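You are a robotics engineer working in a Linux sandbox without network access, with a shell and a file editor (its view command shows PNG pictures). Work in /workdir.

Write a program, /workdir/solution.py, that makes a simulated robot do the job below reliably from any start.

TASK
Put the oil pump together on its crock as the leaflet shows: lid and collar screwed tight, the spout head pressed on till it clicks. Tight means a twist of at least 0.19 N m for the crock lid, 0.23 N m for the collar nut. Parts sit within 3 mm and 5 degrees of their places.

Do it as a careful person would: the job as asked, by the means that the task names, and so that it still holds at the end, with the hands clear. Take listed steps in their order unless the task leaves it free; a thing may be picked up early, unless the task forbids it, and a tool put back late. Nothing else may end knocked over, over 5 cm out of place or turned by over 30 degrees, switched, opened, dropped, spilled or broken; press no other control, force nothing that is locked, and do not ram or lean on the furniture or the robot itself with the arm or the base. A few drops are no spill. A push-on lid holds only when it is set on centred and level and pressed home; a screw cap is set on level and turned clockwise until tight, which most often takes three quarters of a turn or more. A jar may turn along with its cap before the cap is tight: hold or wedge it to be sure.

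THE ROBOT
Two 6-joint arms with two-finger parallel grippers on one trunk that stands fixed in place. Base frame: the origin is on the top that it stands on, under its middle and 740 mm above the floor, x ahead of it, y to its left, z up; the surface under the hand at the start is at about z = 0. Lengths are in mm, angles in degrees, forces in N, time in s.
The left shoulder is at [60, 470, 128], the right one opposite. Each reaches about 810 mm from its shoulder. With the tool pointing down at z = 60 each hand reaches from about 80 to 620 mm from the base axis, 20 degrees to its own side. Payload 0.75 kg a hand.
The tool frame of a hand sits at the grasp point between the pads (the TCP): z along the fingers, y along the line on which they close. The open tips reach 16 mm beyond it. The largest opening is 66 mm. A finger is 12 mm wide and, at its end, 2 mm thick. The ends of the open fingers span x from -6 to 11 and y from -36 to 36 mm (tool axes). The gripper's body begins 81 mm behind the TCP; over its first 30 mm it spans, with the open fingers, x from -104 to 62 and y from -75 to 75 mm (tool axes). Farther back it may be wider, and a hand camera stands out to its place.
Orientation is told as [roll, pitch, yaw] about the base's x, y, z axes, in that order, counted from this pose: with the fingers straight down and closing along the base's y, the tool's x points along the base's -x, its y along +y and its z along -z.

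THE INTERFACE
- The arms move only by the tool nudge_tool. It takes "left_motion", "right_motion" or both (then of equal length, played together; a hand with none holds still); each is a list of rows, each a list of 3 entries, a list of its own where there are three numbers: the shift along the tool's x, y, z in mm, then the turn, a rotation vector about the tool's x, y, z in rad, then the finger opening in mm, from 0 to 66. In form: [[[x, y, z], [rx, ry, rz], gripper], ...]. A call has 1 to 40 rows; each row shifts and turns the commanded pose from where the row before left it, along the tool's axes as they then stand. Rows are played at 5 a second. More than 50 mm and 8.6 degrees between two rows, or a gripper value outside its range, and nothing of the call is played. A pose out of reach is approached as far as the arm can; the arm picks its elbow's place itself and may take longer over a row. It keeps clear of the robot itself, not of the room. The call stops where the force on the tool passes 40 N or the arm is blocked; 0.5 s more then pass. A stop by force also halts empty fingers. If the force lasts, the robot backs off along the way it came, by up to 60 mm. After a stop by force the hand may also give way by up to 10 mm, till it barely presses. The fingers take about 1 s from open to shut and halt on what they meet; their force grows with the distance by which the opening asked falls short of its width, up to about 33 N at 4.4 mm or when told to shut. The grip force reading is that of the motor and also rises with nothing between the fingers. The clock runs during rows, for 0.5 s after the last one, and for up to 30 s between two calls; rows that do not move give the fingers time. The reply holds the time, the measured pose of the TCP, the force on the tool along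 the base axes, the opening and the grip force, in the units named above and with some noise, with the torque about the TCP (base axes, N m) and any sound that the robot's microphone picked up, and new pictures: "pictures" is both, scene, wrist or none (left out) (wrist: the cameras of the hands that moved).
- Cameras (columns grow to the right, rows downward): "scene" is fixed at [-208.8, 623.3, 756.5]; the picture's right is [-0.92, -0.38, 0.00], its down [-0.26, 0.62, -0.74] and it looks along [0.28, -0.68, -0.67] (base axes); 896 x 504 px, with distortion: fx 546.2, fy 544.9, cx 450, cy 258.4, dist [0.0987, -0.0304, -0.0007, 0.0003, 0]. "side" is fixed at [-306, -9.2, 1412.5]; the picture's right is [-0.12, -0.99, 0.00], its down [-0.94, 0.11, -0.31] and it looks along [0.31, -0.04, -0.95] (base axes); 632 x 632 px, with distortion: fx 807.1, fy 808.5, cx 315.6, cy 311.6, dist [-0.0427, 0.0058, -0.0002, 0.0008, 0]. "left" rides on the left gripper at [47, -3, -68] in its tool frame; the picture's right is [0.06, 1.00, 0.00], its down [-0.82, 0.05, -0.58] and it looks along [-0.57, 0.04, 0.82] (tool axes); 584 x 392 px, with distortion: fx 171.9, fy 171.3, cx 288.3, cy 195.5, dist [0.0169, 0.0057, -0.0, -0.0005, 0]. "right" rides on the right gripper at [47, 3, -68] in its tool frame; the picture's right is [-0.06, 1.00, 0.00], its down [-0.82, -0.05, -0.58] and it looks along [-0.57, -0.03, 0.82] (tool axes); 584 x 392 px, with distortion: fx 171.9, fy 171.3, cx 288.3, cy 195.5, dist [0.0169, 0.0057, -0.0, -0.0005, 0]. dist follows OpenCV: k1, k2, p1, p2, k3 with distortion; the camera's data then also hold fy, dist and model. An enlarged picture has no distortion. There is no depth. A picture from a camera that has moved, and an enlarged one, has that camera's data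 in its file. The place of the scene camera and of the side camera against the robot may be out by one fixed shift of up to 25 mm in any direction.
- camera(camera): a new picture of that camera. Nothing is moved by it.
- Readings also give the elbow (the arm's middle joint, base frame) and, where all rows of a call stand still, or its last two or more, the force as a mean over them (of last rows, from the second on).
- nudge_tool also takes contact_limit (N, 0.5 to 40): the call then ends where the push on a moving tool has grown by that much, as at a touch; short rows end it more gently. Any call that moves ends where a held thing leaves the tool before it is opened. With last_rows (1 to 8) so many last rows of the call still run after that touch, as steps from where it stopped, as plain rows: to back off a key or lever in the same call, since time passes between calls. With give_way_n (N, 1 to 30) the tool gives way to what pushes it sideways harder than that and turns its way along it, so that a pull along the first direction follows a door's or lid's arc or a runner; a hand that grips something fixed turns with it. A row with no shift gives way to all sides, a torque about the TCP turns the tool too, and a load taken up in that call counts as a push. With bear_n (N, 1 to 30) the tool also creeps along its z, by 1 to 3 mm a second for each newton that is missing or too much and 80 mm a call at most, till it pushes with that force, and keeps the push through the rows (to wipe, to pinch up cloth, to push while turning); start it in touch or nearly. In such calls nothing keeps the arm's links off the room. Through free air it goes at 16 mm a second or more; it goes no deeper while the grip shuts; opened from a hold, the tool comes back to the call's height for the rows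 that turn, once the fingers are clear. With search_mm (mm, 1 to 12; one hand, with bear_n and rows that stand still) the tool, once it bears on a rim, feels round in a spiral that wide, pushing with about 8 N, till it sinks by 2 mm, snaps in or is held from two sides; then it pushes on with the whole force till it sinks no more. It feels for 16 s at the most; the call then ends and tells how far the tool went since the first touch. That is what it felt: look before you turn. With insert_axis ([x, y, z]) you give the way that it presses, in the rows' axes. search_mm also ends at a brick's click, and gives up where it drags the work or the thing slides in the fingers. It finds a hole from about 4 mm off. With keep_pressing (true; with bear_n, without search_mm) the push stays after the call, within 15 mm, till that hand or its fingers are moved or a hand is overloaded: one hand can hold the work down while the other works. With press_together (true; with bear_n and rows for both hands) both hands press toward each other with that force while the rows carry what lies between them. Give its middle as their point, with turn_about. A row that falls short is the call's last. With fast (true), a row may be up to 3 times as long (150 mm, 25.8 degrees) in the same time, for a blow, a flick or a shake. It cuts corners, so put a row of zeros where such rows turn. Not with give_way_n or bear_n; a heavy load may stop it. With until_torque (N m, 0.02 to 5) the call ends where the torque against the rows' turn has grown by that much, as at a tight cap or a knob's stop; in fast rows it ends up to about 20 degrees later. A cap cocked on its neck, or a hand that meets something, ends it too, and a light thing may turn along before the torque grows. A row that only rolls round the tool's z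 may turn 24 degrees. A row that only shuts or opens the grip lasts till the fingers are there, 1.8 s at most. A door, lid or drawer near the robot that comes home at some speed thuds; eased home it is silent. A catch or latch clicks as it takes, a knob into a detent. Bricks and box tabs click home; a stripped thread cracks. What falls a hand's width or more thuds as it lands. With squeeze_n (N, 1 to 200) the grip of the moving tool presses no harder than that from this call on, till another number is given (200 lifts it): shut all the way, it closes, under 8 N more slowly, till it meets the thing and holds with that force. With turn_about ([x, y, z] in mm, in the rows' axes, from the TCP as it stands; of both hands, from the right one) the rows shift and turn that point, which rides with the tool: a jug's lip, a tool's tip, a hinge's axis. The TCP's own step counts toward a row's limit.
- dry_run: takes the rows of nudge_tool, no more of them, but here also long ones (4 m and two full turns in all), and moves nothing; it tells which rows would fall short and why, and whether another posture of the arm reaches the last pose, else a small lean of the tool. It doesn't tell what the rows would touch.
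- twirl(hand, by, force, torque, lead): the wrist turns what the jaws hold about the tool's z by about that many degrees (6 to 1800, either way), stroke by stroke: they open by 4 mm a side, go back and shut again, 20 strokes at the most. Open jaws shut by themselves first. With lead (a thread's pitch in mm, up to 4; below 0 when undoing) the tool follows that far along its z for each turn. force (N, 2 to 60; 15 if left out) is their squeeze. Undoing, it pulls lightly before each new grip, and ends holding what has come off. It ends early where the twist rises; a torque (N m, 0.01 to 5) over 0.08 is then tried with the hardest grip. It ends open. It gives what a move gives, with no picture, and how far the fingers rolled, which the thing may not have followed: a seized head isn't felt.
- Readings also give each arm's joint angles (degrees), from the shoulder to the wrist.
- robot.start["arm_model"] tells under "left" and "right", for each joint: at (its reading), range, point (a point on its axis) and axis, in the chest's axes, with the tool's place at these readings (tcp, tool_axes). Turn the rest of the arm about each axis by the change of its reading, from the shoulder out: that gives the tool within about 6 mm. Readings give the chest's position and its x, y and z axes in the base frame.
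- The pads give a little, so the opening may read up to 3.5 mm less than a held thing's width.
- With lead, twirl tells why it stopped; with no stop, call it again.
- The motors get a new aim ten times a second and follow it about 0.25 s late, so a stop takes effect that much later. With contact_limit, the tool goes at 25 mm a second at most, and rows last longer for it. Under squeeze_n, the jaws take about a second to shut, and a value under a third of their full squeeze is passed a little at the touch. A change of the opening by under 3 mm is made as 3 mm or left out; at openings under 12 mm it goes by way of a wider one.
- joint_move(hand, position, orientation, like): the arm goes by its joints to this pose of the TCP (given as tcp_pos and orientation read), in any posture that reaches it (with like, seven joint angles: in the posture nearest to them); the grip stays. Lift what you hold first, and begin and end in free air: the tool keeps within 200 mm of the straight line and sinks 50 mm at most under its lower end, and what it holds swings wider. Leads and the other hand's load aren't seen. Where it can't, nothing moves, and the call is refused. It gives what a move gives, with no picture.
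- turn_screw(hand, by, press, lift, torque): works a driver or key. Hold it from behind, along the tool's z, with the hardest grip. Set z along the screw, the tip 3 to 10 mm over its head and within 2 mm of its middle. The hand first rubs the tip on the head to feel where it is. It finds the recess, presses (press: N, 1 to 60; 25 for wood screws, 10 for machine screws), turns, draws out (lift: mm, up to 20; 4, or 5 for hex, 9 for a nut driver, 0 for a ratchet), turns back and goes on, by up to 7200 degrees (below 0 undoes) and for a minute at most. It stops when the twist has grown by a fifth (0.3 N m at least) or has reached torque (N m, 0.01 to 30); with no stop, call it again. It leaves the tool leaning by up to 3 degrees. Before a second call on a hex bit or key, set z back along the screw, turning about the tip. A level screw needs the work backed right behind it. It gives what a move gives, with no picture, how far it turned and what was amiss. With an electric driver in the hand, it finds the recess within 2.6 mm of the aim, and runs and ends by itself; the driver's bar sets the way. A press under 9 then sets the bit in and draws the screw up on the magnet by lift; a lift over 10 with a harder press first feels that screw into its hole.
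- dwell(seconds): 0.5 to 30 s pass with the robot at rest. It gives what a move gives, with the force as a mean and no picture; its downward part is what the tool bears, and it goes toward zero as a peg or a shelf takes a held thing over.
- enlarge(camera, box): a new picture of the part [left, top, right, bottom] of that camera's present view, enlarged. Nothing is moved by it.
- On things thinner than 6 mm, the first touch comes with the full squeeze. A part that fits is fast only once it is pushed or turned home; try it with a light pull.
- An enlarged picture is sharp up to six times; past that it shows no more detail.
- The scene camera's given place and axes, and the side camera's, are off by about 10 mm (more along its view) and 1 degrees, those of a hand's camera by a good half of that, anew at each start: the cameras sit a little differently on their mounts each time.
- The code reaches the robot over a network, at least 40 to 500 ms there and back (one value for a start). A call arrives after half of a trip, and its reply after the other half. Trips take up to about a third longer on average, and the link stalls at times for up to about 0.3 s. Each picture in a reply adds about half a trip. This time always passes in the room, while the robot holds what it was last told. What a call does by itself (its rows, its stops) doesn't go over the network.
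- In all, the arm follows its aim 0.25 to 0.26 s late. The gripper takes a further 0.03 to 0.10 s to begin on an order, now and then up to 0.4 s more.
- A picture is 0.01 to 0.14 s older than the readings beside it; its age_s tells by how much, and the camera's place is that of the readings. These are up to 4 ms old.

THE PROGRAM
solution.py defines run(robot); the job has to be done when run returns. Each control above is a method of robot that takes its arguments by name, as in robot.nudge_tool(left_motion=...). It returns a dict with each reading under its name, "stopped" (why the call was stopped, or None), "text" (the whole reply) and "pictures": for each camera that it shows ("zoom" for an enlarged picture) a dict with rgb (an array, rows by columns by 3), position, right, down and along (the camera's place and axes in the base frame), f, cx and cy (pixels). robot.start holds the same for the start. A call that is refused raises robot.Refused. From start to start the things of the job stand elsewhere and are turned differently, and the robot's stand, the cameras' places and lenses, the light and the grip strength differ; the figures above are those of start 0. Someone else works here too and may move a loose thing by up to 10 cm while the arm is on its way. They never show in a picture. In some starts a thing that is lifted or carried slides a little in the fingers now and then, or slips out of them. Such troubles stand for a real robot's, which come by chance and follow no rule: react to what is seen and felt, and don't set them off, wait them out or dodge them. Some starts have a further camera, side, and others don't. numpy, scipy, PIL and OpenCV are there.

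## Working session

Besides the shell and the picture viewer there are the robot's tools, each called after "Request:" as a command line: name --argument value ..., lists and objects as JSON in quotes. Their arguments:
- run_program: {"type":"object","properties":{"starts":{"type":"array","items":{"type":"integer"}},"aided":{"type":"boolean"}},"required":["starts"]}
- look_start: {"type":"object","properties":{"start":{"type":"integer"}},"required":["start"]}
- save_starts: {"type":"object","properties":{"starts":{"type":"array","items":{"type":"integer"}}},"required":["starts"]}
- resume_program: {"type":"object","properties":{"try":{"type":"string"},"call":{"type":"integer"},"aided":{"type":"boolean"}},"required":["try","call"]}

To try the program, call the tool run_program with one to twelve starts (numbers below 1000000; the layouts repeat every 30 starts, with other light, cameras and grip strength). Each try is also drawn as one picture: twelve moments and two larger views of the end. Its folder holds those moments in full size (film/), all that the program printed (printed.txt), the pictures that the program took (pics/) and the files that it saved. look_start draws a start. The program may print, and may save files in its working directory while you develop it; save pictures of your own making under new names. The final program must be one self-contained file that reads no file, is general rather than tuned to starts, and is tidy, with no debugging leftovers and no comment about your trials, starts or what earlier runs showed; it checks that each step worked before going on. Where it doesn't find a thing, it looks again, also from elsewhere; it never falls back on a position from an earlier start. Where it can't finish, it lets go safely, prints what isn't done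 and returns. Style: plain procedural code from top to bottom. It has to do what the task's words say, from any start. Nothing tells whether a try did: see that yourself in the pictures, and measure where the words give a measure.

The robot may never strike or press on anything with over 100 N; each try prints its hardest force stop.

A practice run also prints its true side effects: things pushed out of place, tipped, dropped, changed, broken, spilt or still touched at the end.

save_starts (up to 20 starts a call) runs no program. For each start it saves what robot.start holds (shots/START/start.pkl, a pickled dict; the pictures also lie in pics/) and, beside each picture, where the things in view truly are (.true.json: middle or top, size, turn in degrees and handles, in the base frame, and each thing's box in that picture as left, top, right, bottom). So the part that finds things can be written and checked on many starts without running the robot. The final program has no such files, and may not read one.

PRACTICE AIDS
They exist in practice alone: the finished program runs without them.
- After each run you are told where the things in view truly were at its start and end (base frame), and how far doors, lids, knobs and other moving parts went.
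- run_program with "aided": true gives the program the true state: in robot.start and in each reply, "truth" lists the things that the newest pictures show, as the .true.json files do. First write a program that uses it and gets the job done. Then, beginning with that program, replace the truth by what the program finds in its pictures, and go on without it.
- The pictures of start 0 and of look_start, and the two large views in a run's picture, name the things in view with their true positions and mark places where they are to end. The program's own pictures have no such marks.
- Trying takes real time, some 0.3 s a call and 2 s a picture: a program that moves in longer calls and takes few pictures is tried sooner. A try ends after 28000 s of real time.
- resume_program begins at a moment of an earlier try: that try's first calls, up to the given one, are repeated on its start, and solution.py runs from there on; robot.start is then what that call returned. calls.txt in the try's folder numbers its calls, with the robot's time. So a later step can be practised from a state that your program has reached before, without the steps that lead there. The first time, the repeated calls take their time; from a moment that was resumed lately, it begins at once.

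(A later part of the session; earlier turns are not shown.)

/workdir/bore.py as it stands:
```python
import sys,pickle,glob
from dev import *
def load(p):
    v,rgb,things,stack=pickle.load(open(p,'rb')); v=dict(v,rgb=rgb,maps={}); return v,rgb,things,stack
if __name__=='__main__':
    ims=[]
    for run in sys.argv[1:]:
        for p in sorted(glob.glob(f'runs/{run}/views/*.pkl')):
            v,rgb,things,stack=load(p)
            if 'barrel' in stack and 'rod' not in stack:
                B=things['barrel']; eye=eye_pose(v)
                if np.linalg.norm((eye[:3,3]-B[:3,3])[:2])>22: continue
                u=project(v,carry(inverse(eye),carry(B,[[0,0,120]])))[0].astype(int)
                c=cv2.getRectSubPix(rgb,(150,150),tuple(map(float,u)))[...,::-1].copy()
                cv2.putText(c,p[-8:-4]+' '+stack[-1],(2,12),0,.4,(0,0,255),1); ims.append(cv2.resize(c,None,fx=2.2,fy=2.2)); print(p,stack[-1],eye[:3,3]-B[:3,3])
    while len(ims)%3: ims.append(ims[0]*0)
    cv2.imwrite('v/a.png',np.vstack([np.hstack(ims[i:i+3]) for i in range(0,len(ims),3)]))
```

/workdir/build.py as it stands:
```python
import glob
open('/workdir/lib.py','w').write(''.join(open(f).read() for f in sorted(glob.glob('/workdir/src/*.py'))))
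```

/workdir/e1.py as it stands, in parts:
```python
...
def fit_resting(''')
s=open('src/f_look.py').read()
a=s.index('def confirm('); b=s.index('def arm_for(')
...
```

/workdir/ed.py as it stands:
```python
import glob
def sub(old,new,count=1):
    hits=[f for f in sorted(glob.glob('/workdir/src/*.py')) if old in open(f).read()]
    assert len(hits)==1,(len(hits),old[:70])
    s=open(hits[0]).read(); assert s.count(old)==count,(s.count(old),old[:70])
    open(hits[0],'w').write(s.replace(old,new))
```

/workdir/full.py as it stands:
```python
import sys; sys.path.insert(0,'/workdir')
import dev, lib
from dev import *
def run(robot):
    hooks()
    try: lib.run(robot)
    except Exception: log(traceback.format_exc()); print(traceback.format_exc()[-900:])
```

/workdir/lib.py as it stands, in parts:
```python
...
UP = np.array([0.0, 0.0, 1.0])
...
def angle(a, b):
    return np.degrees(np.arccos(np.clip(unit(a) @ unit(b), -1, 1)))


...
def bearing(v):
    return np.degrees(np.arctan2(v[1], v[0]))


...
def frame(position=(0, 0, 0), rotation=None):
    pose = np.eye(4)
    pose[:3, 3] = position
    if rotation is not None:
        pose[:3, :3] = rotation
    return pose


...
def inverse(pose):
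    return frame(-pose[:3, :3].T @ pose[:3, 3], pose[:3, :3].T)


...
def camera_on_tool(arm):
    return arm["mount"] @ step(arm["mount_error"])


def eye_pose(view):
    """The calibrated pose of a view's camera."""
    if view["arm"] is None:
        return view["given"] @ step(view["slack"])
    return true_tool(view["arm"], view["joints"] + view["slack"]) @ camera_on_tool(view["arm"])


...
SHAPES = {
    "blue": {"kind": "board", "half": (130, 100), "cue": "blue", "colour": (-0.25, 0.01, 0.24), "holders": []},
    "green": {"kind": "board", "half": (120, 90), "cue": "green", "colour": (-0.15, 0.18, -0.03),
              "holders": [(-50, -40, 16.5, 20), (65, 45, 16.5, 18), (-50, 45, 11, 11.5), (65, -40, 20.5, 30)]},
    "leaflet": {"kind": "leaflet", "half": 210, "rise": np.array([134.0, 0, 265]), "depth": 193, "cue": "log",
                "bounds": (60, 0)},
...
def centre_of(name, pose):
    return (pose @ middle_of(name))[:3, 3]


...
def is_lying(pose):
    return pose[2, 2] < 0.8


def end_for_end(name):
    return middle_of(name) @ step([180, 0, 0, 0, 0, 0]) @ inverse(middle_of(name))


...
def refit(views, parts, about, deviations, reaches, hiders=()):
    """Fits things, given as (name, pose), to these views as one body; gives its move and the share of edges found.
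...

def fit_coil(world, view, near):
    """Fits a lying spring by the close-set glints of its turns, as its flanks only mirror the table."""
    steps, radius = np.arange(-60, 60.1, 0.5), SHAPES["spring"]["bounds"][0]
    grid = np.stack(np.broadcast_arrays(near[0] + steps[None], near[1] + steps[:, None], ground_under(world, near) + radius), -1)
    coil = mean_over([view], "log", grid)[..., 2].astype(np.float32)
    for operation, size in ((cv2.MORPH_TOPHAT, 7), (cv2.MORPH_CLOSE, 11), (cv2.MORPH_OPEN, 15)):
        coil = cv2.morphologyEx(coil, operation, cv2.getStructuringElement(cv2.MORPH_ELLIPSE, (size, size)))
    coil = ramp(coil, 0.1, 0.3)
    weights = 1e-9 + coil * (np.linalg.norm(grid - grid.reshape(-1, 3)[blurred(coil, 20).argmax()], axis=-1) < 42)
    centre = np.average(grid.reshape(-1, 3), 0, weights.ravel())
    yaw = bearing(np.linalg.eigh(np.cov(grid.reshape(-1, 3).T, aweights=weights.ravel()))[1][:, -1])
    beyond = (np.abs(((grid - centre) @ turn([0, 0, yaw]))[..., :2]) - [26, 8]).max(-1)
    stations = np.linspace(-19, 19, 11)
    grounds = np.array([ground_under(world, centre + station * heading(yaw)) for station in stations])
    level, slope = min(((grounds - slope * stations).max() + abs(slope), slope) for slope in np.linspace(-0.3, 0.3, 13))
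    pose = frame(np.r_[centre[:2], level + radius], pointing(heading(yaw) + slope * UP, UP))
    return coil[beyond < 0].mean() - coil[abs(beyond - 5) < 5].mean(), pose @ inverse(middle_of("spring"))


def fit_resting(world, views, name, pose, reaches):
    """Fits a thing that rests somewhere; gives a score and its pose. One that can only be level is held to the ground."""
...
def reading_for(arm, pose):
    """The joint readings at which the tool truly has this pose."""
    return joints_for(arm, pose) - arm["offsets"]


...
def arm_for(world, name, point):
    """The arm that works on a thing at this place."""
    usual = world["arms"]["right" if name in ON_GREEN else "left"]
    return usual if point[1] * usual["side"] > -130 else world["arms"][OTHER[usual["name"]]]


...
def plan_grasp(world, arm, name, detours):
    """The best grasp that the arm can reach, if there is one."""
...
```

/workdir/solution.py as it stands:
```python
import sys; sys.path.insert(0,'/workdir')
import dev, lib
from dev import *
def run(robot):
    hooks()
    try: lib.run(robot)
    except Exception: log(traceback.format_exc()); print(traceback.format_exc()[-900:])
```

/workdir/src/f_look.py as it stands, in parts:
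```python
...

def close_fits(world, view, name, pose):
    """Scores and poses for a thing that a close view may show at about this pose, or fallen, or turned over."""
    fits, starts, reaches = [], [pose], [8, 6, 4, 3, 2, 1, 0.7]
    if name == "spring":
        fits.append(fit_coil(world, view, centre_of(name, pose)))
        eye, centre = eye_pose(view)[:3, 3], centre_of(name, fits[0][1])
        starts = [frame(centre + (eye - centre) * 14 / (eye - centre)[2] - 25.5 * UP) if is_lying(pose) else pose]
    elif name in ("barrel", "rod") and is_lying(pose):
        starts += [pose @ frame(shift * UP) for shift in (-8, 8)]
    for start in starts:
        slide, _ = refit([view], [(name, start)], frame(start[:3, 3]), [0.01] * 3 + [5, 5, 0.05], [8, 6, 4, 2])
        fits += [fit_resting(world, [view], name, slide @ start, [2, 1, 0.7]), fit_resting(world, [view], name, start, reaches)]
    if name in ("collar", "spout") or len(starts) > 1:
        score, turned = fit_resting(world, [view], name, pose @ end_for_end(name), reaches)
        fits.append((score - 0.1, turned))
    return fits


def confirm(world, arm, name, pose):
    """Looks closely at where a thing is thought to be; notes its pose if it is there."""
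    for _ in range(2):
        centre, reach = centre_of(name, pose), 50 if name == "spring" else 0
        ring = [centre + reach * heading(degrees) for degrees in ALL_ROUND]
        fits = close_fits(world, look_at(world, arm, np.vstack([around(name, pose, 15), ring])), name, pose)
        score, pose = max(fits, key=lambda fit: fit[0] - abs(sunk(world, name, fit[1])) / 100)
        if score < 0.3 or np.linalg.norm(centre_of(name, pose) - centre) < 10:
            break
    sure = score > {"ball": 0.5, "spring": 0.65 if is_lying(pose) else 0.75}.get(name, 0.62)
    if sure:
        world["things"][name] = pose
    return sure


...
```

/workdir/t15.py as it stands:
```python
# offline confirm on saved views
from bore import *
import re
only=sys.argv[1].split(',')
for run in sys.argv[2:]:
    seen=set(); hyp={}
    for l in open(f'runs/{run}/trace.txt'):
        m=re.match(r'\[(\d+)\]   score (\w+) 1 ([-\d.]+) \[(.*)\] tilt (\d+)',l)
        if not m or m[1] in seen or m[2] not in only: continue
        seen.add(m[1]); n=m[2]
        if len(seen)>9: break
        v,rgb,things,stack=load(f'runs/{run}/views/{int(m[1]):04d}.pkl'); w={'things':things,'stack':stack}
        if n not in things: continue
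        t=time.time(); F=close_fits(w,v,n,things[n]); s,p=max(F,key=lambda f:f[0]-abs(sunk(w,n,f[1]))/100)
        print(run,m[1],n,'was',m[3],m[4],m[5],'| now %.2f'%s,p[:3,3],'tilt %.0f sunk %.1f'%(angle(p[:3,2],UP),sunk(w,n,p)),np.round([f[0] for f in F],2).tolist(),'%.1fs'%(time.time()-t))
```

View /workdir/v/a.png

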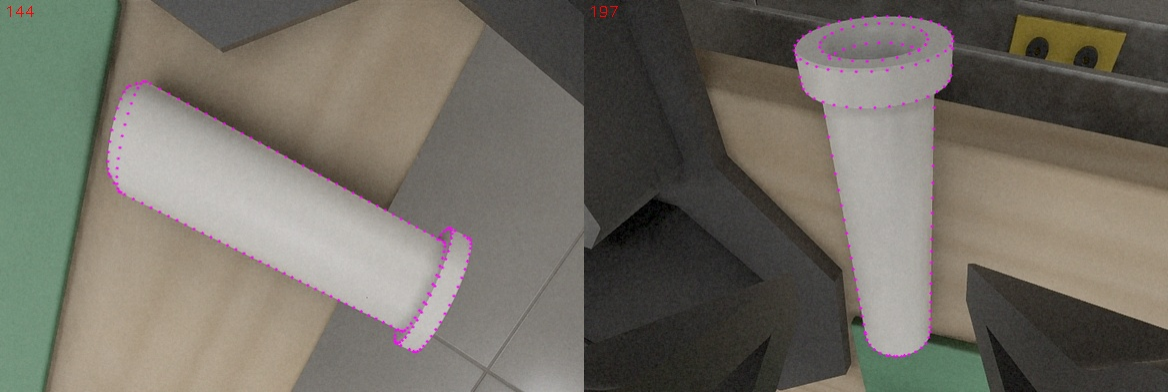

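```bash
cd /workdir && cat > e3.py <<'E'
from ed import sub
sub('''def fit_coil(world, view, near):''','''def fit_coil(world, view, pose):''')
sub('''    steps, radius = np.arange(-60, 60.1, 0.5), SHAPES["spring"]["bounds"][0]
''','''    near, steps, radius = centre_of("spring", pose), np.arange(-60, 60.1, 0.5), SHAPES["spring"]["bounds"][0]
''')
sub('''    yaw = bearing(np.linalg.eigh(np.cov(grid.reshape(-1, 3).T, aweights=weights.ravel()))[1][:, -1])
''','''    axis = np.linalg.eigh(np.cov(grid.reshape(-1, 3).T, aweights=weights.ravel()))[1][:, -1]
    yaw = bearing(axis) + 180 * (axis @ pose[:3, 2] < 0)
''')
sub('''    return coil[beyond < 0].mean() - coil[abs(beyond - 5) < 5].mean(), pose''','''    return 0.12 + coil[beyond < 0].mean() - coil[abs(beyond - 5) < 5].mean(), pose''')
s=open('src/f_look.py').read()
a=s.index('def close_fits('); b=s.index('def confirm(')
s=s[:a]+'''def close_fits(world, view, name, pose):
    """Scores and poses for a thing that a close view may show at about this pose, or fallen, or turned over."""
    fits, starts = [], [(0, pose)]
    if name == "spring":
        fits.append(fit_coil(world, view, pose))
        eye, centre = eye_pose(view)[:3, 3], centre_of(name, fits[0][1])
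        starts = [(0, frame(centre + (eye - centre) * 14 / (eye - centre)[2] - 25.5 * UP) if is_lying(pose) else pose)]
    elif name in ("barrel", "rod") and is_lying(pose):
        starts += [(0.1, pose @ other) for other in (frame(8 * UP), frame(-8 * UP), end_for_end(name))]
    elif name in ("collar", "spout"):
        starts.append((0.1, pose @ end_for_end(name)))
    for doubt, start in starts:
        slide, _ = refit([view], [(name, start)], frame(start[:3, 3]), [0.01] * 3 + [5, 5, 0.05], [8, 6, 4, 2])
        for guess, reaches in ((slide @ start, [2, 1, 0.7]), (start, [8, 6, 4, 3, 2, 1, 0.7])):
            score, fitted = fit_resting(world, [view], name, guess, reaches)
            fits.append((score - doubt, fitted))
    return fits


'''+s[b:]
open('src/f_look.py','w').write(s)
sub('''{"ball": 0.5, "spring": 0.65 if is_lying(pose) else 0.75}''','''{"ball": 0.5, "spring": 0.72}''')
E
python e3.py; python build.py; python t15.py spring 032_start17 032_start4 032_start1 029_start6; python t15.py lid,collar,spout,rod,ball 032_start1 032_start7 032_start8 032_start16 028_start3 028_start15 028_start5 | cut -c1-190
```

```text
032_start17 484 spring was 0.49  295.3 -153.5   11.4 90 | now 0.98 [ 296.4 -156.    11.5] tilt 90 sunk -0.0 [0.98, 0.72, 0.72] 0.1s
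032_start4 263 spring was 0.61   34.1 -139.9   11.3 90 | now 1.03 [  29.8 -139.    11.5] tilt 90 sunk -0.0 [1.03, 0.46, 0.48] 0.1s
032_start4 276 spring was 0.51   16.5 -144.     0.  0 | now 1.00 [ -21.2 -129.1   11.5] tilt 90 sunk -0.0 [1.0, 0.53, 0.52] 0.1s
032_start4 280 spring was 0.62   17.5 -142.3   -0.  0 | now 1.03 [ -20.6 -130.6   11.5] tilt 90 sunk -0.0 [1.03, 0.63, 0.62] 0.1s
032_start4 283 spring was 0.49   17.  -143.3   -0.  0 | now 1.02 [ -19.1 -130.4   11.5] tilt 90 sunk -0.0 [1.02, 0.55, 0.54] 0.1s
032_start4 287 spring was 0.64   18.  -140.1   -0.  0 | now 1.03 [ -20.3 -130.5   11.5] tilt 90 sunk -0.0 [1.03, 0.64, 0.63] 0.1s
032_start4 290 spring was 0.55   16.7 -138.    -0.  0 | now 0.97 [  29.5 -138.7   11.5] tilt 90 sunk -0.0 [0.97, 0.55, 0.54] 0.1s
032_start4 294 spring was 0.62   17.6 -139.1    0.  0 | now 1.03 [  29.5 -139.1   11.5] tilt 90 sunk -0.0 [1.03, 0.63, 0.62] 0.1s
032_start1 290 spring was 0.89  160.5 -174.4    7.9 0 | now 0.89 [ 160.5 -174.4    7.9] tilt 0 sunk -0.9 [0.36, 0.89, 0.89] 0.1s
032_start1 293 spring was 0.97  160.1 -174.1    7.9 0 | now 0.97 [ 160.1 -174.1    7.9] tilt 0 sunk -0.9 [0.58, 0.97, 0.97] 0.1s
029_start6 300 spring was 0.71   67.9 -178.5   11.3 90 | now 1.01 [  70.  -176.9   11.5] tilt 90 sunk -0.0 [1.01, 0.6, 0.6] 0.1s
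029_start6 303 spring was 0.92   71.9 -178.7   12.  90 | now 0.82 [  70.9 -175.9   11.5] tilt 90 sunk -0.0 [0.82, 0.6, 0.6] 0.1s
032_start1 39 lid was 0.91 232.6 217.    9.9 0 | now 0.91 [232.6 217.    9.9] tilt 0 sunk -1.4 [0.91, 0.91] 0.1s
032_start1 42 lid was 0.28 235.8 217.9  -1.6 2 | now 0.26 [235.7 218.    4.2] tilt 2 sunk 5.6 [0.26, 0.22] 0.1s
032_start1 46 lid was 0.02 237.4 218.3   8.6 2 | now 0.02 [237.5 219.8   9.7] tilt 2 sunk 0.3 [0.02, 0.0] 0.1s
032_start1 57 lid was 0.88 182.7 258.1   9.8 0 | now 0.88 [182.7 258.1   9.8] tilt 0 sunk -1.6 [0.88, 0.88] 0.1s
032_start1 233 ball was 0.67  286.2 -207.8    8.  0 | now 0.68 [ 286.2 -207.8    8. ] tilt 0 sunk -0.0 [0.67, 0.68] 0.0s
032_start1 236 ball was 0.64  284.9 -207.7    8.  0 | now 0.64 [ 284.9 -207.6    8. ] tilt 0 sunk 0.0 [0.64, 0.64] 0.0s
032_start1 346 rod was 1.03  118.2 -293.1    8.1 0 | now 1.03 [ 118.2 -293.1    8.1] tilt 0 sunk 8.1 [1.03, 1.03] 0.0s
032_start1 349 rod was 1.03  118.  -292.6    8.  0 | now 1.03 [ 118.  -292.6    8. ] tilt 0 sunk 8.0 [1.02, 1.03] 0.0s
032_start7 39 lid was 0.79 229.6 216.8   9.2 1 | now 0.79 [229.6 216.8   9.2] tilt 1 sunk -0.7 [0.79, 0.79] 0.1s
032_start7 42 lid was 0.73 230.  216.7   9.6 0 | now 0.73 [230.  216.7   9.6] tilt 0 sunk -1.2 [0.73, 0.6] 0.1s
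032_start7 223 ball was 0.67  270.4 -208.4    8.  0 | now 0.67 [ 270.4 -208.3    8. ] tilt 0 sunk -0.0 [0.67, 0.66] 0.0s
032_start7 226 ball was 0.65  268.9 -209.2    8.  0 | now 0.65 [ 268.9 -209.2    8. ] tilt 0 sunk -0.0 [0.65, 0.65] 0.0s
032_start7 328 rod was 1.05  109.2 -292.6    8.  0 | now 1.05 [ 109.2 -292.6    8. ] tilt 0 sunk 8.0 [1.05, 1.05] 0.0s
032_start7 331 rod was 1.08  109.4 -292.5    7.9 0 | now 1.08 [ 109.4 -292.5    7.9] tilt 0 sunk 7.9 [1.08, 1.08] 0.0s
032_start7 394 collar was 0.89 268.  124.9   9.2 3 | now 0.89 [268.1 124.9   9.2] tilt 3 sunk -0.0 [0.89, 0.89, 0.46, 0.44] 0.1s
032_start7 397 collar was 0.76 269.6 123.9   8.2 5 | now 0.76 [269.5 123.8   8.2] tilt 5 sunk 1.8 [0.76, 0.72, 0.32, 0.32] 0.1s
032_start7 520 spout was 1.14  91.  268.7   7.  3 | now 1.14 [ 91.  268.7   7. ] tilt 3 sunk 2.0 [1.14, 1.14, 0.94, 0.95] 0.1s
032_start8 39 lid was 0.93  58.5 154.5   8.3 1 | now 0.93 [ 58.5 154.5   8.3] tilt 1 sunk 0.1 [0.93, 0.85] 0.1s
032_start8 42 lid was 0.91  59.3 154.2   8.5 0 | now 0.91 [ 59.3 154.2   8.5] tilt 0 sunk -0.2 [0.91, 0.72] 0.1s
032_start8 215 ball was 0.66  288.1 -161.8    0.  0 | now 0.67 [ 288.1 -161.7    0. ] tilt 0 sunk -0.0 [0.67, 0.67] 0.0s
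032_start8 218 ball was 0.61  287.8 -164.2    0.  0 | now 0.61 [ 287.8 -164.2    0. ] tilt 0 sunk -0.0 [0.61, 0.61] 0.0s
032_start8 327 rod was 1.06   94.1 -276.6    8.1 0 | now 1.06 [  94.1 -276.6    8.1] tilt 0 sunk 8.1 [1.06, 1.06] 0.0s
032_start8 330 rod was 1.08   94.4 -276.2    8.1 0 | now 1.08 [  94.4 -276.2    8.1] tilt 0 sunk 8.1 [1.08, 1.08] 0.0s
032_start8 387 collar was 1.07 204.5  93.7   1.2 2 | now 1.08 [204.7  93.2   0.7] tilt 3 sunk 0.7 [1.06, 1.08, 0.69, 0.62] 0.1s
032_start8 390 collar was 1.09 205.4  95.2   1.9 1 | now 1.09 [205.4  95.2   1.9] tilt 1 sunk -1.6 [1.09, 1.09, 0.61, 0.53] 0.1s
032_start8 409 collar was 0.15 201.8 103.7  -0.4 3 | now 0.14 [202.  103.8   0.6] tilt 3 sunk 0.6 [0.14, 0.14, 0.03, 0.02] 0.1s
032_start16 39 lid was 0.96 225.2 180.4  11.  0 | now 0.96 [225.1 179.8   9.8] tilt 1 sunk -1.1 [0.96, 0.96] 0.1s
032_start16 42 lid was 0.95 224.9 180.1  10.1 0 | now 0.95 [224.9 180.1  10.1] tilt 0 sunk -1.7 [0.95, 0.95] 0.1s
032_start16 219 ball was 0.81   82.  -196.6    8.  0 | now 0.81 [  82.  -196.6    8. ] tilt 0 sunk 0.0 [0.81, 0.8] 0.0s
032_start16 222 ball was 0.62   82.5 -196.2    8.  0 | now 0.63 [  82.5 -196.2    8. ] tilt 0 sunk 0.0 [0.62, 0.63] 0.0s
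032_start16 319 rod was 1.07  110.7 -294.2    7.9 0 | now 1.07 [ 110.7 -294.2    7.9] tilt 0 sunk 7.9 [1.07, 1.06] 0.0s
032_start16 322 rod was 1.07  110.7 -294.7    8.1 0 | now 1.07 [ 110.7 -294.7    8.1] tilt 0 sunk 8.1 [1.07, 1.07] 0.0s
032_start16 378 collar was 1.11  32.3 217.    9.2 15 | now 1.11 [ 32.3 217.    9.2] tilt 15 sunk -2.1 [1.11, 1.11, 0.82, 0.74] 0.1s
032_start16 381 collar was 1.09  31.7 217.2   9.  15 | now 1.09 [ 31.6 217.2   9. ] tilt 15 sunk -1.8 [1.09, 1.09, 0.79, 0.65] 0.1s
032_start16 510 spout was 1.19 228.2 320.1   9.3 15 | now 1.19 [228.2 320.1   9.3] tilt 15 sunk -1.3 [1.19, 1.19, 0.86, 0.85] 0.1s
028_start3 39 lid was 0.91 230.7 184.3   9.9 0 | now 0.91 [230.7 184.3   9.9] tilt 0 sunk -1.4 [0.91, 0.91] 0.1s
028_start3 42 lid was 0.72 230.5 183.8   9.1 3 | now 0.92 [230.4 184.2  10.5] tilt 0 sunk -2.3 [0.92, 0.72] 0.1s
028_start3 214 ball was 0.81  119.2 -207.6    8.  0 | now 0.81 [ 119.2 -207.6    8. ] tilt 0 sunk 3.5 [0.81, 0.81] 0.0s
028_start3 217 ball was 0.66  118.6 -206.7    8.  0 | now 0.66 [ 118.6 -206.7    8. ] tilt 0 sunk 3.5 [0.66, 0.66] 0.0s
028_start3 326 rod was 1.01  118.2 -292.9    8.2 0 | now 1.01 [ 118.2 -292.9    8.2] tilt 0 sunk 8.2 [1.01, 1.01] 0.0s
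028_start3 329 rod was 1.03  118.  -292.6    8.  0 | now 1.03 [ 118.  -292.6    8. ] tilt 0 sunk 8.0 [1.03, 1.03] 0.0s
028_start3 387 collar was 1.12 109.3  84.5   0.6 5 | now 1.12 [109.3  84.5   0.6] tilt 5 sunk 1.5 [1.08, 1.12, 0.71, 0.7] 0.1s
028_start3 390 collar was 1.03 109.4  88.7   1.1 4 | now 1.09 [109.   86.8   2.5] tilt 1 sunk -2.0 [1.09, 1.03, 0.66, 0.67] 0.1s
028_start3 509 spout was 1.27  38.4 260.    8.2 13 | now 1.27 [ 38.4 260.    8.2] tilt 13 sunk -1.6 [1.27, 1.27, 0.92, 0.92] 0.1s
028_start15 39 lid was 0.94 213.3 165.9   9.4 1 | now 0.94 [213.3 165.9   9.4] tilt 1 sunk -0.8 [0.94, 0.94] 0.1s
028_start15 42 lid was 0.90 212.7 165.8   9.7 0 | now 0.90 [212.7 165.8   9.7] tilt 0 sunk -1.3 [0.9, 0.9] 0.1s
028_start15 217 ball was 0.74   72.3 -180.1    8.  0 | now 0.75 [  72.3 -180.1    8. ] tilt 0 sunk -0.0 [0.74, 0.75] 0.0s
028_start15 220 ball was 0.66   71.7 -179.4    8.  0 | now 0.66 [  71.7 -179.4    8. ] tilt 0 sunk 0.0 [0.65, 0.66] 0.0s
028_start15 322 rod was 1.02  113.2 -292.1    8.1 0 | now 1.02 [ 113.2 -292.1    8.1] tilt 0 sunk 8.1 [1.02, 1.02] 0.0s
028_start15 325 rod was 1.03  113.4 -291.6    7.9 0 | now 1.03 [ 113.4 -291.6    7.9] tilt 0 sunk 7.9 [1.0, 1.03] 0.0s
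028_start15 381 collar was 1.05  34.1 176.1  10.1 15 | now 1.04 [ 34.1 176.1  10.1] tilt 15 sunk -3.3 [1.04, 1.04, 0.77, 0.63] 0.1s
028_start15 384 collar was 0.97  31.  175.1   7.8 10 | now 1.03 [ 32.6 176.3  10. ] tilt 14 sunk -3.6 [1.03, 0.97, 0.74, 0.63] 0.1s
028_start15 504 spout was 1.05  19.7 274.7  18.1 78 | now 1.05 [ 19.7 274.7  18. ] tilt 78 sunk -0.6 [1.05, 1.05, 0.4, 0.45] 0.1s
028_start5 39 lid was 0.99 180.8 217.4   9.2 1 | now 0.99 [180.8 217.4   9.2] tilt 1 sunk -0.6 [0.99, 0.99] 0.1s
028_start5 42 lid was 0.80 180.9 217.    8.6 3 | now 0.94 [180.8 217.2   9.7] tilt 0 sunk -1.4 [0.94, 0.8] 0.1s
028_start5 223 ball was 0.77   18.4 -153.7   -0.  0 | now 0.77 [  18.4 -153.7   -0. ] tilt 0 sunk 0.0 [0.77, 0.77] 0.0s
028_start5 226 ball was 0.58   18.6 -153.    -0.  0 | now 0.58 [  18.6 -152.9   -0. ] tilt 0 sunk 0.0 [0.57, 0.58] 0.0s
028_start5 336 rod was 1.17   80.9 -297.7    8.1 0 | now 1.17 [  80.9 -297.7    8.1] tilt 0 sunk 8.1 [1.17, 1.16] 0.0s
028_start5 339 rod was 1.10   80.7 -297.7    8.1 0 | now 1.10 [  80.7 -297.7    8.1] tilt 0 sunk 8.1 [1.1, 1.1] 0.0s
028_start5 398 collar was 1.09 221.3 107.    7.3 13 | now 1.09 [221.3 107.    7.2] tilt 13 sunk -1.4 [1.09, 1.08, 0.76, 0.68] 0.1s
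028_start5 401 collar was 1.06 221.5 106.9   7.3 12 | now 1.07 [221.5 106.9   7.3] tilt 12 sunk -1.4 [1.07, 1.06, 0.69, 0.72] 0.1s
028_start5 509 spout was 1.23  36.1 258.3   8.1 2 | now 1.26 [ 36.4 259.1   8.7] tilt 0 sunk -0.6 [1.26, 1.23, 1.02, 1.01] 0.1s
```

```bash
cd /workdir && cat > t16.py <<'E'
from bore import *
lib.can_reach=lambda *a:True
for f in sys.argv[1:]:
    w,T,scene,n=pickle.load(open('runs/'+f+'.pkl','rb')); name=f.split('_')[-2]; w['tried']=[]; w.setdefault('clicked',False)
    arm=arm_for(w,name,w['last seen'][name])
    for k in range(3):
        t=time.time(); o=plan_grasp(w,arm,name,0)
        if o is None: print(f,'NONE'); break
        cam=(inverse(o['held'])@camera_on_tool(arm))[:3,3]
        print(f,arm['name'],'price %.1f'%o['price'],o['route'],'lean %.0f'%angle(o['held'][:3,2],-UP),'tilt %.0f'%angle(o['tool'][:3,2],-UP),'h',o['height'],'cam r %.0f z %.0f'%(np.hypot(*cam[:2]),cam[2]),reading_for(arm,o['tool']),'%.1fs'%(time.time()-t))
E
ls runs/028_start6/w_* runs/032_start{4,17}/w_{barrel,spring}* | tr '\n' ' '; python t16.py 028_start6/w_barrel_139 032_start17/w_barrel_149 032_start4/w_spring_261 032_start17/w_spring_482 028_start6/w_spring_298 028_start15/w_spout_498 2>&1 | tail -30
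```

```text
runs/028_start6/w_ball_251.pkl runs/028_start6/w_barrel_139.pkl runs/028_start6/w_lid_34.pkl runs/028_start6/w_spring_298.pkl runs/028_start6/w_spring_317.pkl runs/028_start6/w_spring_321.pkl runs/028_start6/w_spring_325.pkl runs/028_start6/w_spring_329.pkl runs/028_start6/w_spring_333.pkl runs/032_start17/w_barrel_149.pkl runs/032_start17/w_barrel_199.pkl runs/032_start17/w_barrel_363.pkl runs/032_start17/w_spring_482.pkl runs/032_start17/w_spring_547.pkl runs/032_start17/w_spring_611.pkl runs/032_start17/w_spring_675.pkl runs/032_start17/w_spring_739.pkl runs/032_start17/w_spring_803.pkl runs/032_start4/w_barrel_147.pkl runs/032_start4/w_spring_261.pkl runs/032_start4/w_spring_278.pkl runs/032_start4/w_spring_285.pkl runs/032_start4/w_spring_292.pkl runs/032_start4/w_spring_311.pkl runs/032_start4/w_spring_341.pkl 028_start6/w_barrel_139 right price 21.1 straight lean 60 tilt 30 h 94 cam r 47 z 174 [151.2  -0.1 142.3 -14.3  66.2 159.3] 2.1s
028_start6/w_barrel_139 right price 24.4 straight lean 84 tilt 6 h 116 cam r 74 z 170 [141.5 -13.2 149.6  -2.2  49.5 142.1] 2.1s
028_start6/w_barrel_139 right price 25.1 straight lean 60 tilt 30 h 94 cam r 47 z 174 [151.2  -0.1 142.3 -14.3  66.2 159.3] 2.1s
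032_start17/w_barrel_149 right price 15.2 straight lean 60 tilt 27 h 116 cam r 40 z 194 [ -29.7   -4.8  144.9   30.8   56.3 -140.4] 2.1s
032_start17/w_barrel_149 right price 19.2 straight lean 60 tilt 27 h 116 cam r 40 z 194 [ -29.7   -4.8  144.9   30.8   56.3 -140.4] 2.2s
032_start17/w_barrel_149 right price 19.4 straight lean 72 tilt 15 h 94 cam r 56 z 163 [ -14.4  -11.9  148.1   22.3   48.  -119.7] 2.3s
032_start4/w_spring_261 right price 16.6 straight lean 48 tilt 42 h 44 cam r 23 z 126 [120.7  28.3 102.9 -32.6  78.5 142.1] 2.2s
032_start4/w_spring_261 right price 17.4 straight lean 72 tilt 18 h 44 cam r 54 z 109 [  86.3    8.7  124.5   23.    45.5 -102.8] 2.3s
032_start4/w_spring_261 right price 20.4 straight lean 84 tilt 6 h 44 cam r 67 z 96 [105.7  12.5 116.7  -8.2  51.5 117.3] 2.4s
032_start17/w_spring_482 right price 17.1 straight lean 72 tilt 18 h 44 cam r 61 z 114 [ 54.3  10.8 120.8  -2.   29.2   8.5] 2.5s
032_start17/w_spring_482 right price 21.1 straight lean 72 tilt 18 h 44 cam r 61 z 114 [ 54.3  10.8 120.8  -2.   29.2   8.5] 2.5s
032_start17/w_spring_482 right price 25.1 straight lean 72 tilt 18 h 44 cam r 61 z 114 [ 54.3  10.8 120.8  -2.   29.2   8.5] 2.5s
028_start6/w_spring_298 right price 18.5 straight lean 72 tilt 18 h 44 cam r 67 z 114 [ 84.9  -4.6 142.1  12.1  26.2 -17.2] 2.3s
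028_start6/w_spring_298 right price 22.5 straight lean 72 tilt 18 h 44 cam r 67 z 114 [ 84.9  -4.6 142.1  12.1  26.2 -17.2] 2.3s
028_start6/w_spring_298 right price 26.5 straight lean 72 tilt 18 h 44 cam r 67 z 114 [ 84.9  -4.6 142.1  12.1  26.2 -17.2] 2.4s
Traceback (most recent call last):
  File "/workdir/t16.py", line 4, in <module>
    w,T,scene,n=pickle.load(open('runs/'+f+'.pkl','rb')); name=f.split('_')[-2]; w['tried']=[]; w.setdefault('clicked',False)
                            ~~~~^^^^^^^^^^^^^^^^^^^^^^^
FileNotFoundError: [Errno 2] No such file or directory: 'runs/028_start15/w_spout_498.pkl'
```

```bash
cd /workdir && cp full.py solution.py
```

```text
(no output)
```

Request:
run_program --starts '[0,2,9,10,11,12,14,18]' --aided true

```text
start 0: the program ran to its end; ended at 1235 s after 624 calls; force stops 0; side effects: none; picture: runs/033_start0/film.png
truly, at the start (base frame, mm): pump barrel middle [71.0, -350.0, 60.0], turned -38.0 degrees; valve ball middle [156.0, -165.0, 17.0], turned 26.0 degrees; pump spring middle [267.0, -188.0, 34.0], turned -82.0 degrees; piston rod middle [119.0, -278.0, 56.0], turned -95.0 degrees; crock lid middle [252.0, 157.0, 31.0], turned 111.0 degrees; collar nut middle [23.0, 155.0, 16.0], turned 78.0 degrees; spout head middle [50.0, 314.0, 25.0], turned -177.0 degrees; oil pump leaflet middle [434.0, -51.0, 133.0], turned -92.0 degrees; napkin middle [362.0, -571.0, 16.0], its own corners [[402.0, -603.0, 1.0], [350.0, -662.0, 16.0], [258.0, -541.0, 1.0], [460.0, -445.0, 1.0]], 34% lying open; stoneware crock middle [187.0, -20.0, 54.0], turned -90.0 degrees; blue drying board middle [167.0, 220.0, 4.0], turned -90.0 degrees; green drying board middle [171.0, -241.0, 15.0], turned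 -93.0 degrees
truly, at the end (base frame, mm): pump barrel middle [186.0, -23.0, 88.0], turned 38.0 degrees; valve ball middle [186.0, -23.0, 40.0], turned 118.0 degrees; pump spring middle [186.0, -22.0, 78.0], turned -74.0 degrees; piston rod middle [186.0, -23.0, 152.0], turned -139.0 degrees; crock lid middle [186.0, -23.0, 117.0], turned -7.0 degrees; collar nut middle [186.0, -23.0, 142.0], turned -1.0 degrees; spout head middle [156.0, -22.0, 201.0], turned -92.0 degrees; green drying board middle [170.0, -243.0, 15.0], turned -92.0 degrees; blue drying board middle [167.0, 220.0, 4.0], turned -90.0 degrees; stoneware crock middle [186.0, -23.0, 54.0], turned -106.0 degrees; napkin middle [362.0, -571.0, 16.0], its own corners [[402.0, -603.0, 1.0], [350.0, -662.0, 16.0], [258.0, -541.0, 1.0], [460.0, -445.0, 1.0]], 34% lying open; oil pump leaflet middle [434.0, -51.0, 133.0], turned -92.0 degrees
Mishap: the fingers did not close on the collar.
The pump is put together.

start 2: the program ran to its end; ended at 987 s after 634 calls; force stops 0; side effects: none; picture: runs/033_start2/film.png
truly, at the start (base frame, mm): pump barrel middle [65.0, -248.0, 68.0], turned 0.0 degrees; valve ball middle [181.0, -193.0, 17.0], turned 105.0 degrees; pump spring middle [232.0, -205.0, 34.0], turned -90.0 degrees; piston rod middle [117.0, -290.0, 56.0], turned -90.0 degrees; crock lid middle [223.0, 122.0, 31.0], turned -26.0 degrees; collar nut middle [23.0, 164.0, 16.0], turned -150.0 degrees; spout head middle [249.0, 287.0, 25.0], turned 139.0 degrees; oil pump leaflet middle [436.0, -15.0, 133.0], turned -88.0 degrees; stoneware crock middle [187.0, -20.0, 54.0], turned -90.0 degrees; blue drying board middle [167.0, 220.0, 4.0], turned -90.0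 degrees; green drying board middle [167.0, -250.0, 15.0], turned -90.0 degrees; napkin middle [362.0, -571.0, 16.0], its own corners [[402.0, -603.0, 1.0], [350.0, -662.0, 16.0], [258.0, -541.0, 1.0], [460.0, -445.0, 1.0]], 34% lying open
truly, at the end (base frame, mm): pump barrel middle [187.0, -22.0, 88.0], turned 87.0 degrees; valve ball middle [187.0, -22.0, 40.0], turned 145.0 degrees; pump spring middle [187.0, -22.0, 78.0], turned -91.0 degrees; piston rod middle [188.0, -22.0, 152.0], turned -31.0 degrees; crock lid middle [188.0, -22.0, 117.0], turned -118.0 degrees; collar nut middle [188.0, -22.0, 142.0], turned -150.0 degrees; spout head middle [158.0, -22.0, 202.0], turned -91.0 degrees; green drying board middle [167.0, -251.0, 15.0], turned -90.0 degrees; blue drying board middle [167.0, 220.0, 4.0], turned -90.0 degrees; napkin middle [362.0, -571.0, 16.0], its own corners [[402.0, -603.0, 1.0], [350.0, -662.0, 16.0], [258.0, -541.0, 1.0], [460.0, -445.0, 1.0]], 34% lying open; stoneware crock middle [188.0, -22.0, 54.0], turned -92.0 degrees; oil pump leaflet middle [436.0, -15.0, 133.0], turned -88.0 degrees
Mishap: the collar has moved.
The pump is put together.

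start 9: the program ran to its end; ended at 811 s after 559 calls; force stops 0; side effects: none; picture: runs/033_start9/film.png
truly, at the start (base frame, mm): pump barrel middle [255.0, -213.0, 68.0], turned 39.0 degrees; valve ball middle [145.0, -172.0, 17.0], turned -61.0 degrees; pump spring middle [16.0, -203.0, 11.0], turned 98.0 degrees; piston rod middle [137.0, -302.0, 56.0], turned -77.0 degrees; crock lid middle [224.0, 198.0, 31.0], turned 125.0 degrees; collar nut middle [108.0, 164.0, 19.0], turned 77.0 degrees; spout head middle [18.0, 287.0, 17.0], turned -26.0 degrees; oil pump leaflet middle [443.0, -24.0, 133.0], turned -92.0 degrees; stoneware crock middle [187.0, -20.0, 54.0], turned -90.0 degrees; blue drying board middle [167.0, 220.0, 4.0], turned -90.0 degrees; green drying board middle [177.0, -252.0, 15.0], turned -77.0 degrees
truly, at the end (base frame, mm): pump barrel middle [190.0, -21.0, 88.0], turned 147.0 degrees; valve ball middle [190.0, -21.0, 40.0], turned -103.0 degrees; pump spring middle [189.0, -21.0, 78.0], turned 11.0 degrees; piston rod middle [189.0, -21.0, 152.0], turned -20.0 degrees; crock lid middle [190.0, -21.0, 117.0], turned 13.0 degrees; collar nut middle [190.0, -21.0, 142.0], turned 156.0 degrees; spout head middle [159.0, -20.0, 202.0], turned -91.0 degrees; green drying board middle [177.0, -252.0, 15.0], turned -77.0 degrees; blue drying board middle [167.0, 220.0, 4.0], turned -90.0 degrees; stoneware crock middle [190.0, -21.0, 54.0], turned -97.0 degrees; napkin middle [362.0, -571.0, 16.0], its own corners [[403.0, -603.0, 1.0], [351.0, -662.0, 16.0], [258.0, -541.0, 1.0], [460.0, -445.0, 1.0]], 34% lying open; oil pump leaflet middle [443.0, -24.0, 133.0], turned -92.0 degrees
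Mishap: the spring has moved.
The pump is put together.

start 10: the program ran to its end; ended at 788 s after 553 calls; force stops 0; side effects: none; picture: runs/033_start10/film.png
truly, at the start (base frame, mm): pump barrel middle [72.0, -252.0, 68.0], turned 87.0 degrees; valve ball middle [64.0, -151.0, 9.0], turned -53.0 degrees; pump spring middle [134.0, -184.0, 34.0], turned 83.0 degrees; piston rod middle [116.0, -304.0, 56.0], turned -90.0 degrees; crock lid middle [227.0, 219.0, 31.0], turned -93.0 degrees; collar nut middle [127.0, 114.0, 17.0], turned -99.0 degrees; spout head middle [76.0, 257.0, 25.0], turned -59.0 degrees; oil pump leaflet middle [439.0, 37.0, 133.0], turned -86.0 degrees; stoneware crock middle [187.0, -20.0, 54.0], turned -90.0 degrees; blue drying board middle [167.0, 222.0, 4.0], turned -93.0 degrees; green drying board middle [166.0, -264.0, 15.0], turned -90.0 degrees
truly, at the end (base frame, mm): pump barrel middle [194.0, -22.0, 88.0], turned 165.0 degrees; valve ball middle [194.0, -22.0, 40.0], turned -67.0 degrees; pump spring middle [195.0, -22.0, 78.0], turned 65.0 degrees; piston rod middle [195.0, -22.0, 152.0], turned -37.0 degrees; crock lid middle [195.0, -22.0, 117.0], turned -47.0 degrees; collar nut middle [195.0, -22.0, 142.0], turned -15.0 degrees; spout head middle [165.0, -21.0, 201.0], turned -91.0 degrees; green drying board middle [166.0, -264.0, 15.0], turned -90.0 degrees; blue drying board middle [167.0, 222.0, 4.0], turned -93.0 degrees; stoneware crock middle [195.0, -22.0, 54.0], turned -101.0 degrees; napkin middle [362.0, -571.0, 16.0], its own corners [[403.0, -603.0, 1.0], [351.0, -662.0, 16.0], [258.0, -541.0, 1.0], [460.0, -445.0, 1.0]], 34% lying open; oil pump leaflet middle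 [439.0, 37.0, 133.0], turned -86.0 degrees
The pump is put together.

start 11: the program ran to its end; ended at 1002 s after 607 calls; force stops 0; side effects: none; picture: runs/033_start11/film.png
truly, at the start (base frame, mm): pump barrel middle [191.0, -258.0, 68.0], turned -168.0 degrees; valve ball middle [266.0, -203.0, 17.0], turned 84.0 degrees; pump spring middle [141.0, -202.0, 34.0], turned -82.0 degrees; piston rod middle [103.0, -294.0, 56.0], turned -89.0 degrees; crock lid middle [236.0, 152.0, 31.0], turned -20.0 degrees; collar nut middle [58.0, 136.0, 19.0], turned 64.0 degrees; spout head middle [182.0, 288.0, 25.0], turned -155.0 degrees; oil pump leaflet middle [436.0, 68.0, 133.0], turned -88.0 degrees; stoneware crock middle [187.0, -20.0, 54.0], turned -90.0 degrees; blue drying board middle [169.0, 215.0, 4.0], turned -86.0 degrees; green drying board middle [152.0, -253.0, 15.0], turned -89.0 degrees
truly, at the end (base frame, mm): pump barrel middle [188.0, -23.0, 88.0], turned -53.0 degrees; valve ball middle [188.0, -23.0, 40.0], turned 106.0 degrees; pump spring middle [188.0, -22.0, 78.0], turned -83.0 degrees; piston rod middle [188.0, -23.0, 152.0], turned -151.0 degrees; crock lid middle [189.0, -22.0, 117.0], turned -114.0 degrees; collar nut middle [189.0, -22.0, 142.0], turned 139.0 degrees; spout head middle [158.0, -22.0, 202.0], turned -92.0 degrees; green drying board middle [152.0, -253.0, 15.0], turned -89.0 degrees; blue drying board middle [168.0, 215.0, 4.0], turned -86.0 degrees; oil pump leaflet middle [436.0, 68.0, 133.0], turned -88.0 degrees; stoneware crock middle [189.0, -22.0, 54.0], turned -94.0 degrees; napkin middle [362.0, -571.0, 16.0], its own corners [[402.0, -603.0, 1.0], [350.0, -662.0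, 16.0], [258.0, -541.0, 1.0], [460.0, -445.0, 1.0]], 34% lying open
The pump is put together.

start 12: the program ran to its end; ended at 866 s after 560 calls; force stops 0; side effects: none; picture: runs/033_start12/film.png
truly, at the start (base frame, mm): pump barrel middle [-17.0, -329.0, 15.0], turned -85.0 degrees; valve ball middle [80.0, -188.0, 17.0], turned 11.0 degrees; pump spring middle [232.0, -205.0, 34.0], turned -90.0 degrees; piston rod middle [117.0, -290.0, 56.0], turned -90.0 degrees; crock lid middle [224.0, 127.0, 31.0], turned 113.0 degrees; collar nut middle [101.0, 199.0, 19.0], turned 105.0 degrees; spout head middle [195.0, 300.0, 25.0], turned 151.0 degrees; oil pump leaflet middle [435.0, 63.0, 133.0], turned -84.0 degrees; stoneware crock middle [187.0, -20.0, 54.0], turned -90.0 degrees; green drying board middle [167.0, -250.0, 15.0], turned -90.0 degrees; blue drying board middle [167.0, 220.0, 4.0], turned -90.0 degrees
truly, at the end (base frame, mm): pump barrel middle [188.0, -21.0, 88.0], turned 103.0 degrees; pump spring middle [188.0, -21.0, 78.0], turned -77.0 degrees; piston rod middle [189.0, -21.0, 152.0], turned -35.0 degrees; crock lid middle [189.0, -21.0, 117.0], turned 165.0 degrees; collar nut middle [189.0, -21.0, 142.0], turned 42.0 degrees; spout head middle [159.0, -20.0, 202.0], turned -91.0 degrees; green drying board middle [166.0, -251.0, 15.0], turned -90.0 degrees; blue drying board middle [167.0, 220.0, 4.0], turned -90.0 degrees; stoneware crock middle [189.0, -21.0, 54.0], turned -92.0 degrees; oil pump leaflet middle [435.0, 63.0, 133.0], turned -84.0 degrees; napkin middle [362.0, -571.0, 16.0], its own corners [[402.0, -603.0, 1.0], [350.0, -662.0, 16.0], [258.0, -541.0, 1.0], [460.0, -445.0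, 1.0]], 34% lying open
Mishap: the barrel did not stay where it was put.
The pump is put together.

start 14: the program ran to its end; ended at 1256 s after 832 calls; force stops 2, the hardest at 43 N; side effects: pump crock tipped; picture: runs/033_start14/film.png
truly, at the start (base frame, mm): pump barrel middle [273.0, -375.0, 60.0], turned 162.0 degrees; valve ball middle [78.0, -164.0, 17.0], turned -100.0 degrees; pump spring middle [324.0, -202.0, 12.0], turned -95.0 degrees; piston rod middle [117.0, -290.0, 56.0], turned -90.0 degrees; crock lid middle [178.0, 126.0, 31.0], turned 6.0 degrees; collar nut middle [41.0, 167.0, 19.0], turned -179.0 degrees; spout head middle [57.0, 284.0, 25.0], turned 106.0 degrees; oil pump leaflet middle [445.0, -79.0, 133.0], turned -85.0 degrees; stoneware crock middle [187.0, -20.0, 54.0], turned -90.0 degrees; blue drying board middle [145.0, 203.0, 4.0], turned -97.0 degrees; napkin middle [362.0, -571.0, 16.0], its own corners [[402.0, -603.0, 1.0], [350.0, -662.0, 16.0], [258.0, -541.0, 1.0], [460.0, -445.0, 1.0]], 34% lying open; green drying board middle [167.0, -250.0, 15.0], turned -90.0 degrees
truly, at the end (base frame, mm): pump barrel middle [93.0, -146.0, 56.0], turned 157.0 degrees; valve ball middle [104.0, -118.0, 51.0], turned 90.0 degrees; pump spring middle [31.0, -131.0, 11.0], turned 52.0 degrees; piston rod middle [180.0, -247.0, 17.0], turned -84.0 degrees; crock lid middle [82.0, -171.0, 58.0], turned 157.0 degrees; collar nut middle [41.0, 167.0, 19.0], turned -179.0 degrees; spout head middle [57.0, 284.0, 25.0], turned 106.0 degrees; green drying board middle [166.0, -265.0, 15.0], turned -88.0 degrees; blue drying board middle [145.0, 203.0, 4.0], turned -97.0 degrees; stoneware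 crock middle [106.0, -113.0, 58.0], turned -23.0 degrees; oil pump leaflet middle [445.0, -79.0, 133.0], turned -85.0 degrees; napkin middle [362.0, -571.0, 16.0], its own corners [[402.0, -603.0, 1.0], [350.0, -662.0, 16.0], [258.0, -541.0, 1.0], [460.0, -445.0, 1.0]], 34% lying open
Mishap: the fingers did not close on the rod.
Mishap: the rod is nowhere to be seen.
Mishap: the rod is nowhere to be seen.
Mishap: the left hand does not come to rest where it should.
Mishap: something is in the way of the fingers at the rod.
Mishap: the crock is not where it was.
Mishap: the rod is still in the hand.
Not done: rod, collar, spout.

start 18: the program ran to its end; ended at 1022 s after 570 calls; force stops 0; side effects: none; picture: runs/033_start18/film.png
truly, at the start (base frame, mm): pump barrel middle [83.0, -306.0, 68.0], turned -156.0 degrees; valve ball middle [46.0, -153.0, 9.0], turned -114.0 degrees; pump spring middle [183.0, -203.0, 34.0], turned 114.0 degrees; piston rod middle [134.0, -297.0, 56.0], turned -87.0 degrees; crock lid middle [227.0, 220.0, 31.0], turned -90.0 degrees; collar nut middle [39.0, 167.0, 19.0], turned -107.0 degrees; spout head middle [231.0, 314.0, 25.0], turned -85.0 degrees; oil pump leaflet middle [441.0, -30.0, 133.0], turned -90.0 degrees; stoneware crock middle [187.0, -20.0, 54.0], turned -90.0 degrees; blue drying board middle [167.0, 220.0, 4.0], turned -90.0 degrees; green drying board middle [181.0, -254.0, 15.0], turned -87.0 degrees
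truly, at the end (base frame, mm): pump barrel middle [191.0, -23.0, 88.0], turned 101.0 degrees; valve ball middle [191.0, -23.0, 40.0], turned 69.0 degrees; pump spring middle [190.0, -23.0, 78.0], turned 107.0 degrees; piston rod middle [190.0, -23.0, 152.0], turned -141.0 degrees; crock lid middle [190.0, -22.0, 117.0], turned -166.0 degrees; collar nut middle [190.0, -22.0, 142.0], turned -8.0 degrees; spout head middle [160.0, -22.0, 201.0], turned -91.0 degrees; green drying board middle [181.0, -255.0, 15.0], turned -86.0 degrees; blue drying board middle [167.0, 220.0, 4.0], turned -90.0 degrees; stoneware crock middle [190.0, -22.0, 54.0], turned -93.0 degrees; napkin middle [362.0, -571.0, 16.0], its own corners [[403.0, -603.0, 1.0], [351.0, -662.0, 16.0], [258.0, -541.0, 1.0], [460.0, -445.0, 1.0]], 34% lying open; oil pump leaflet middle [441.0, -30.0, 133.0], turned -90.0 degrees
The pump is put together.
```

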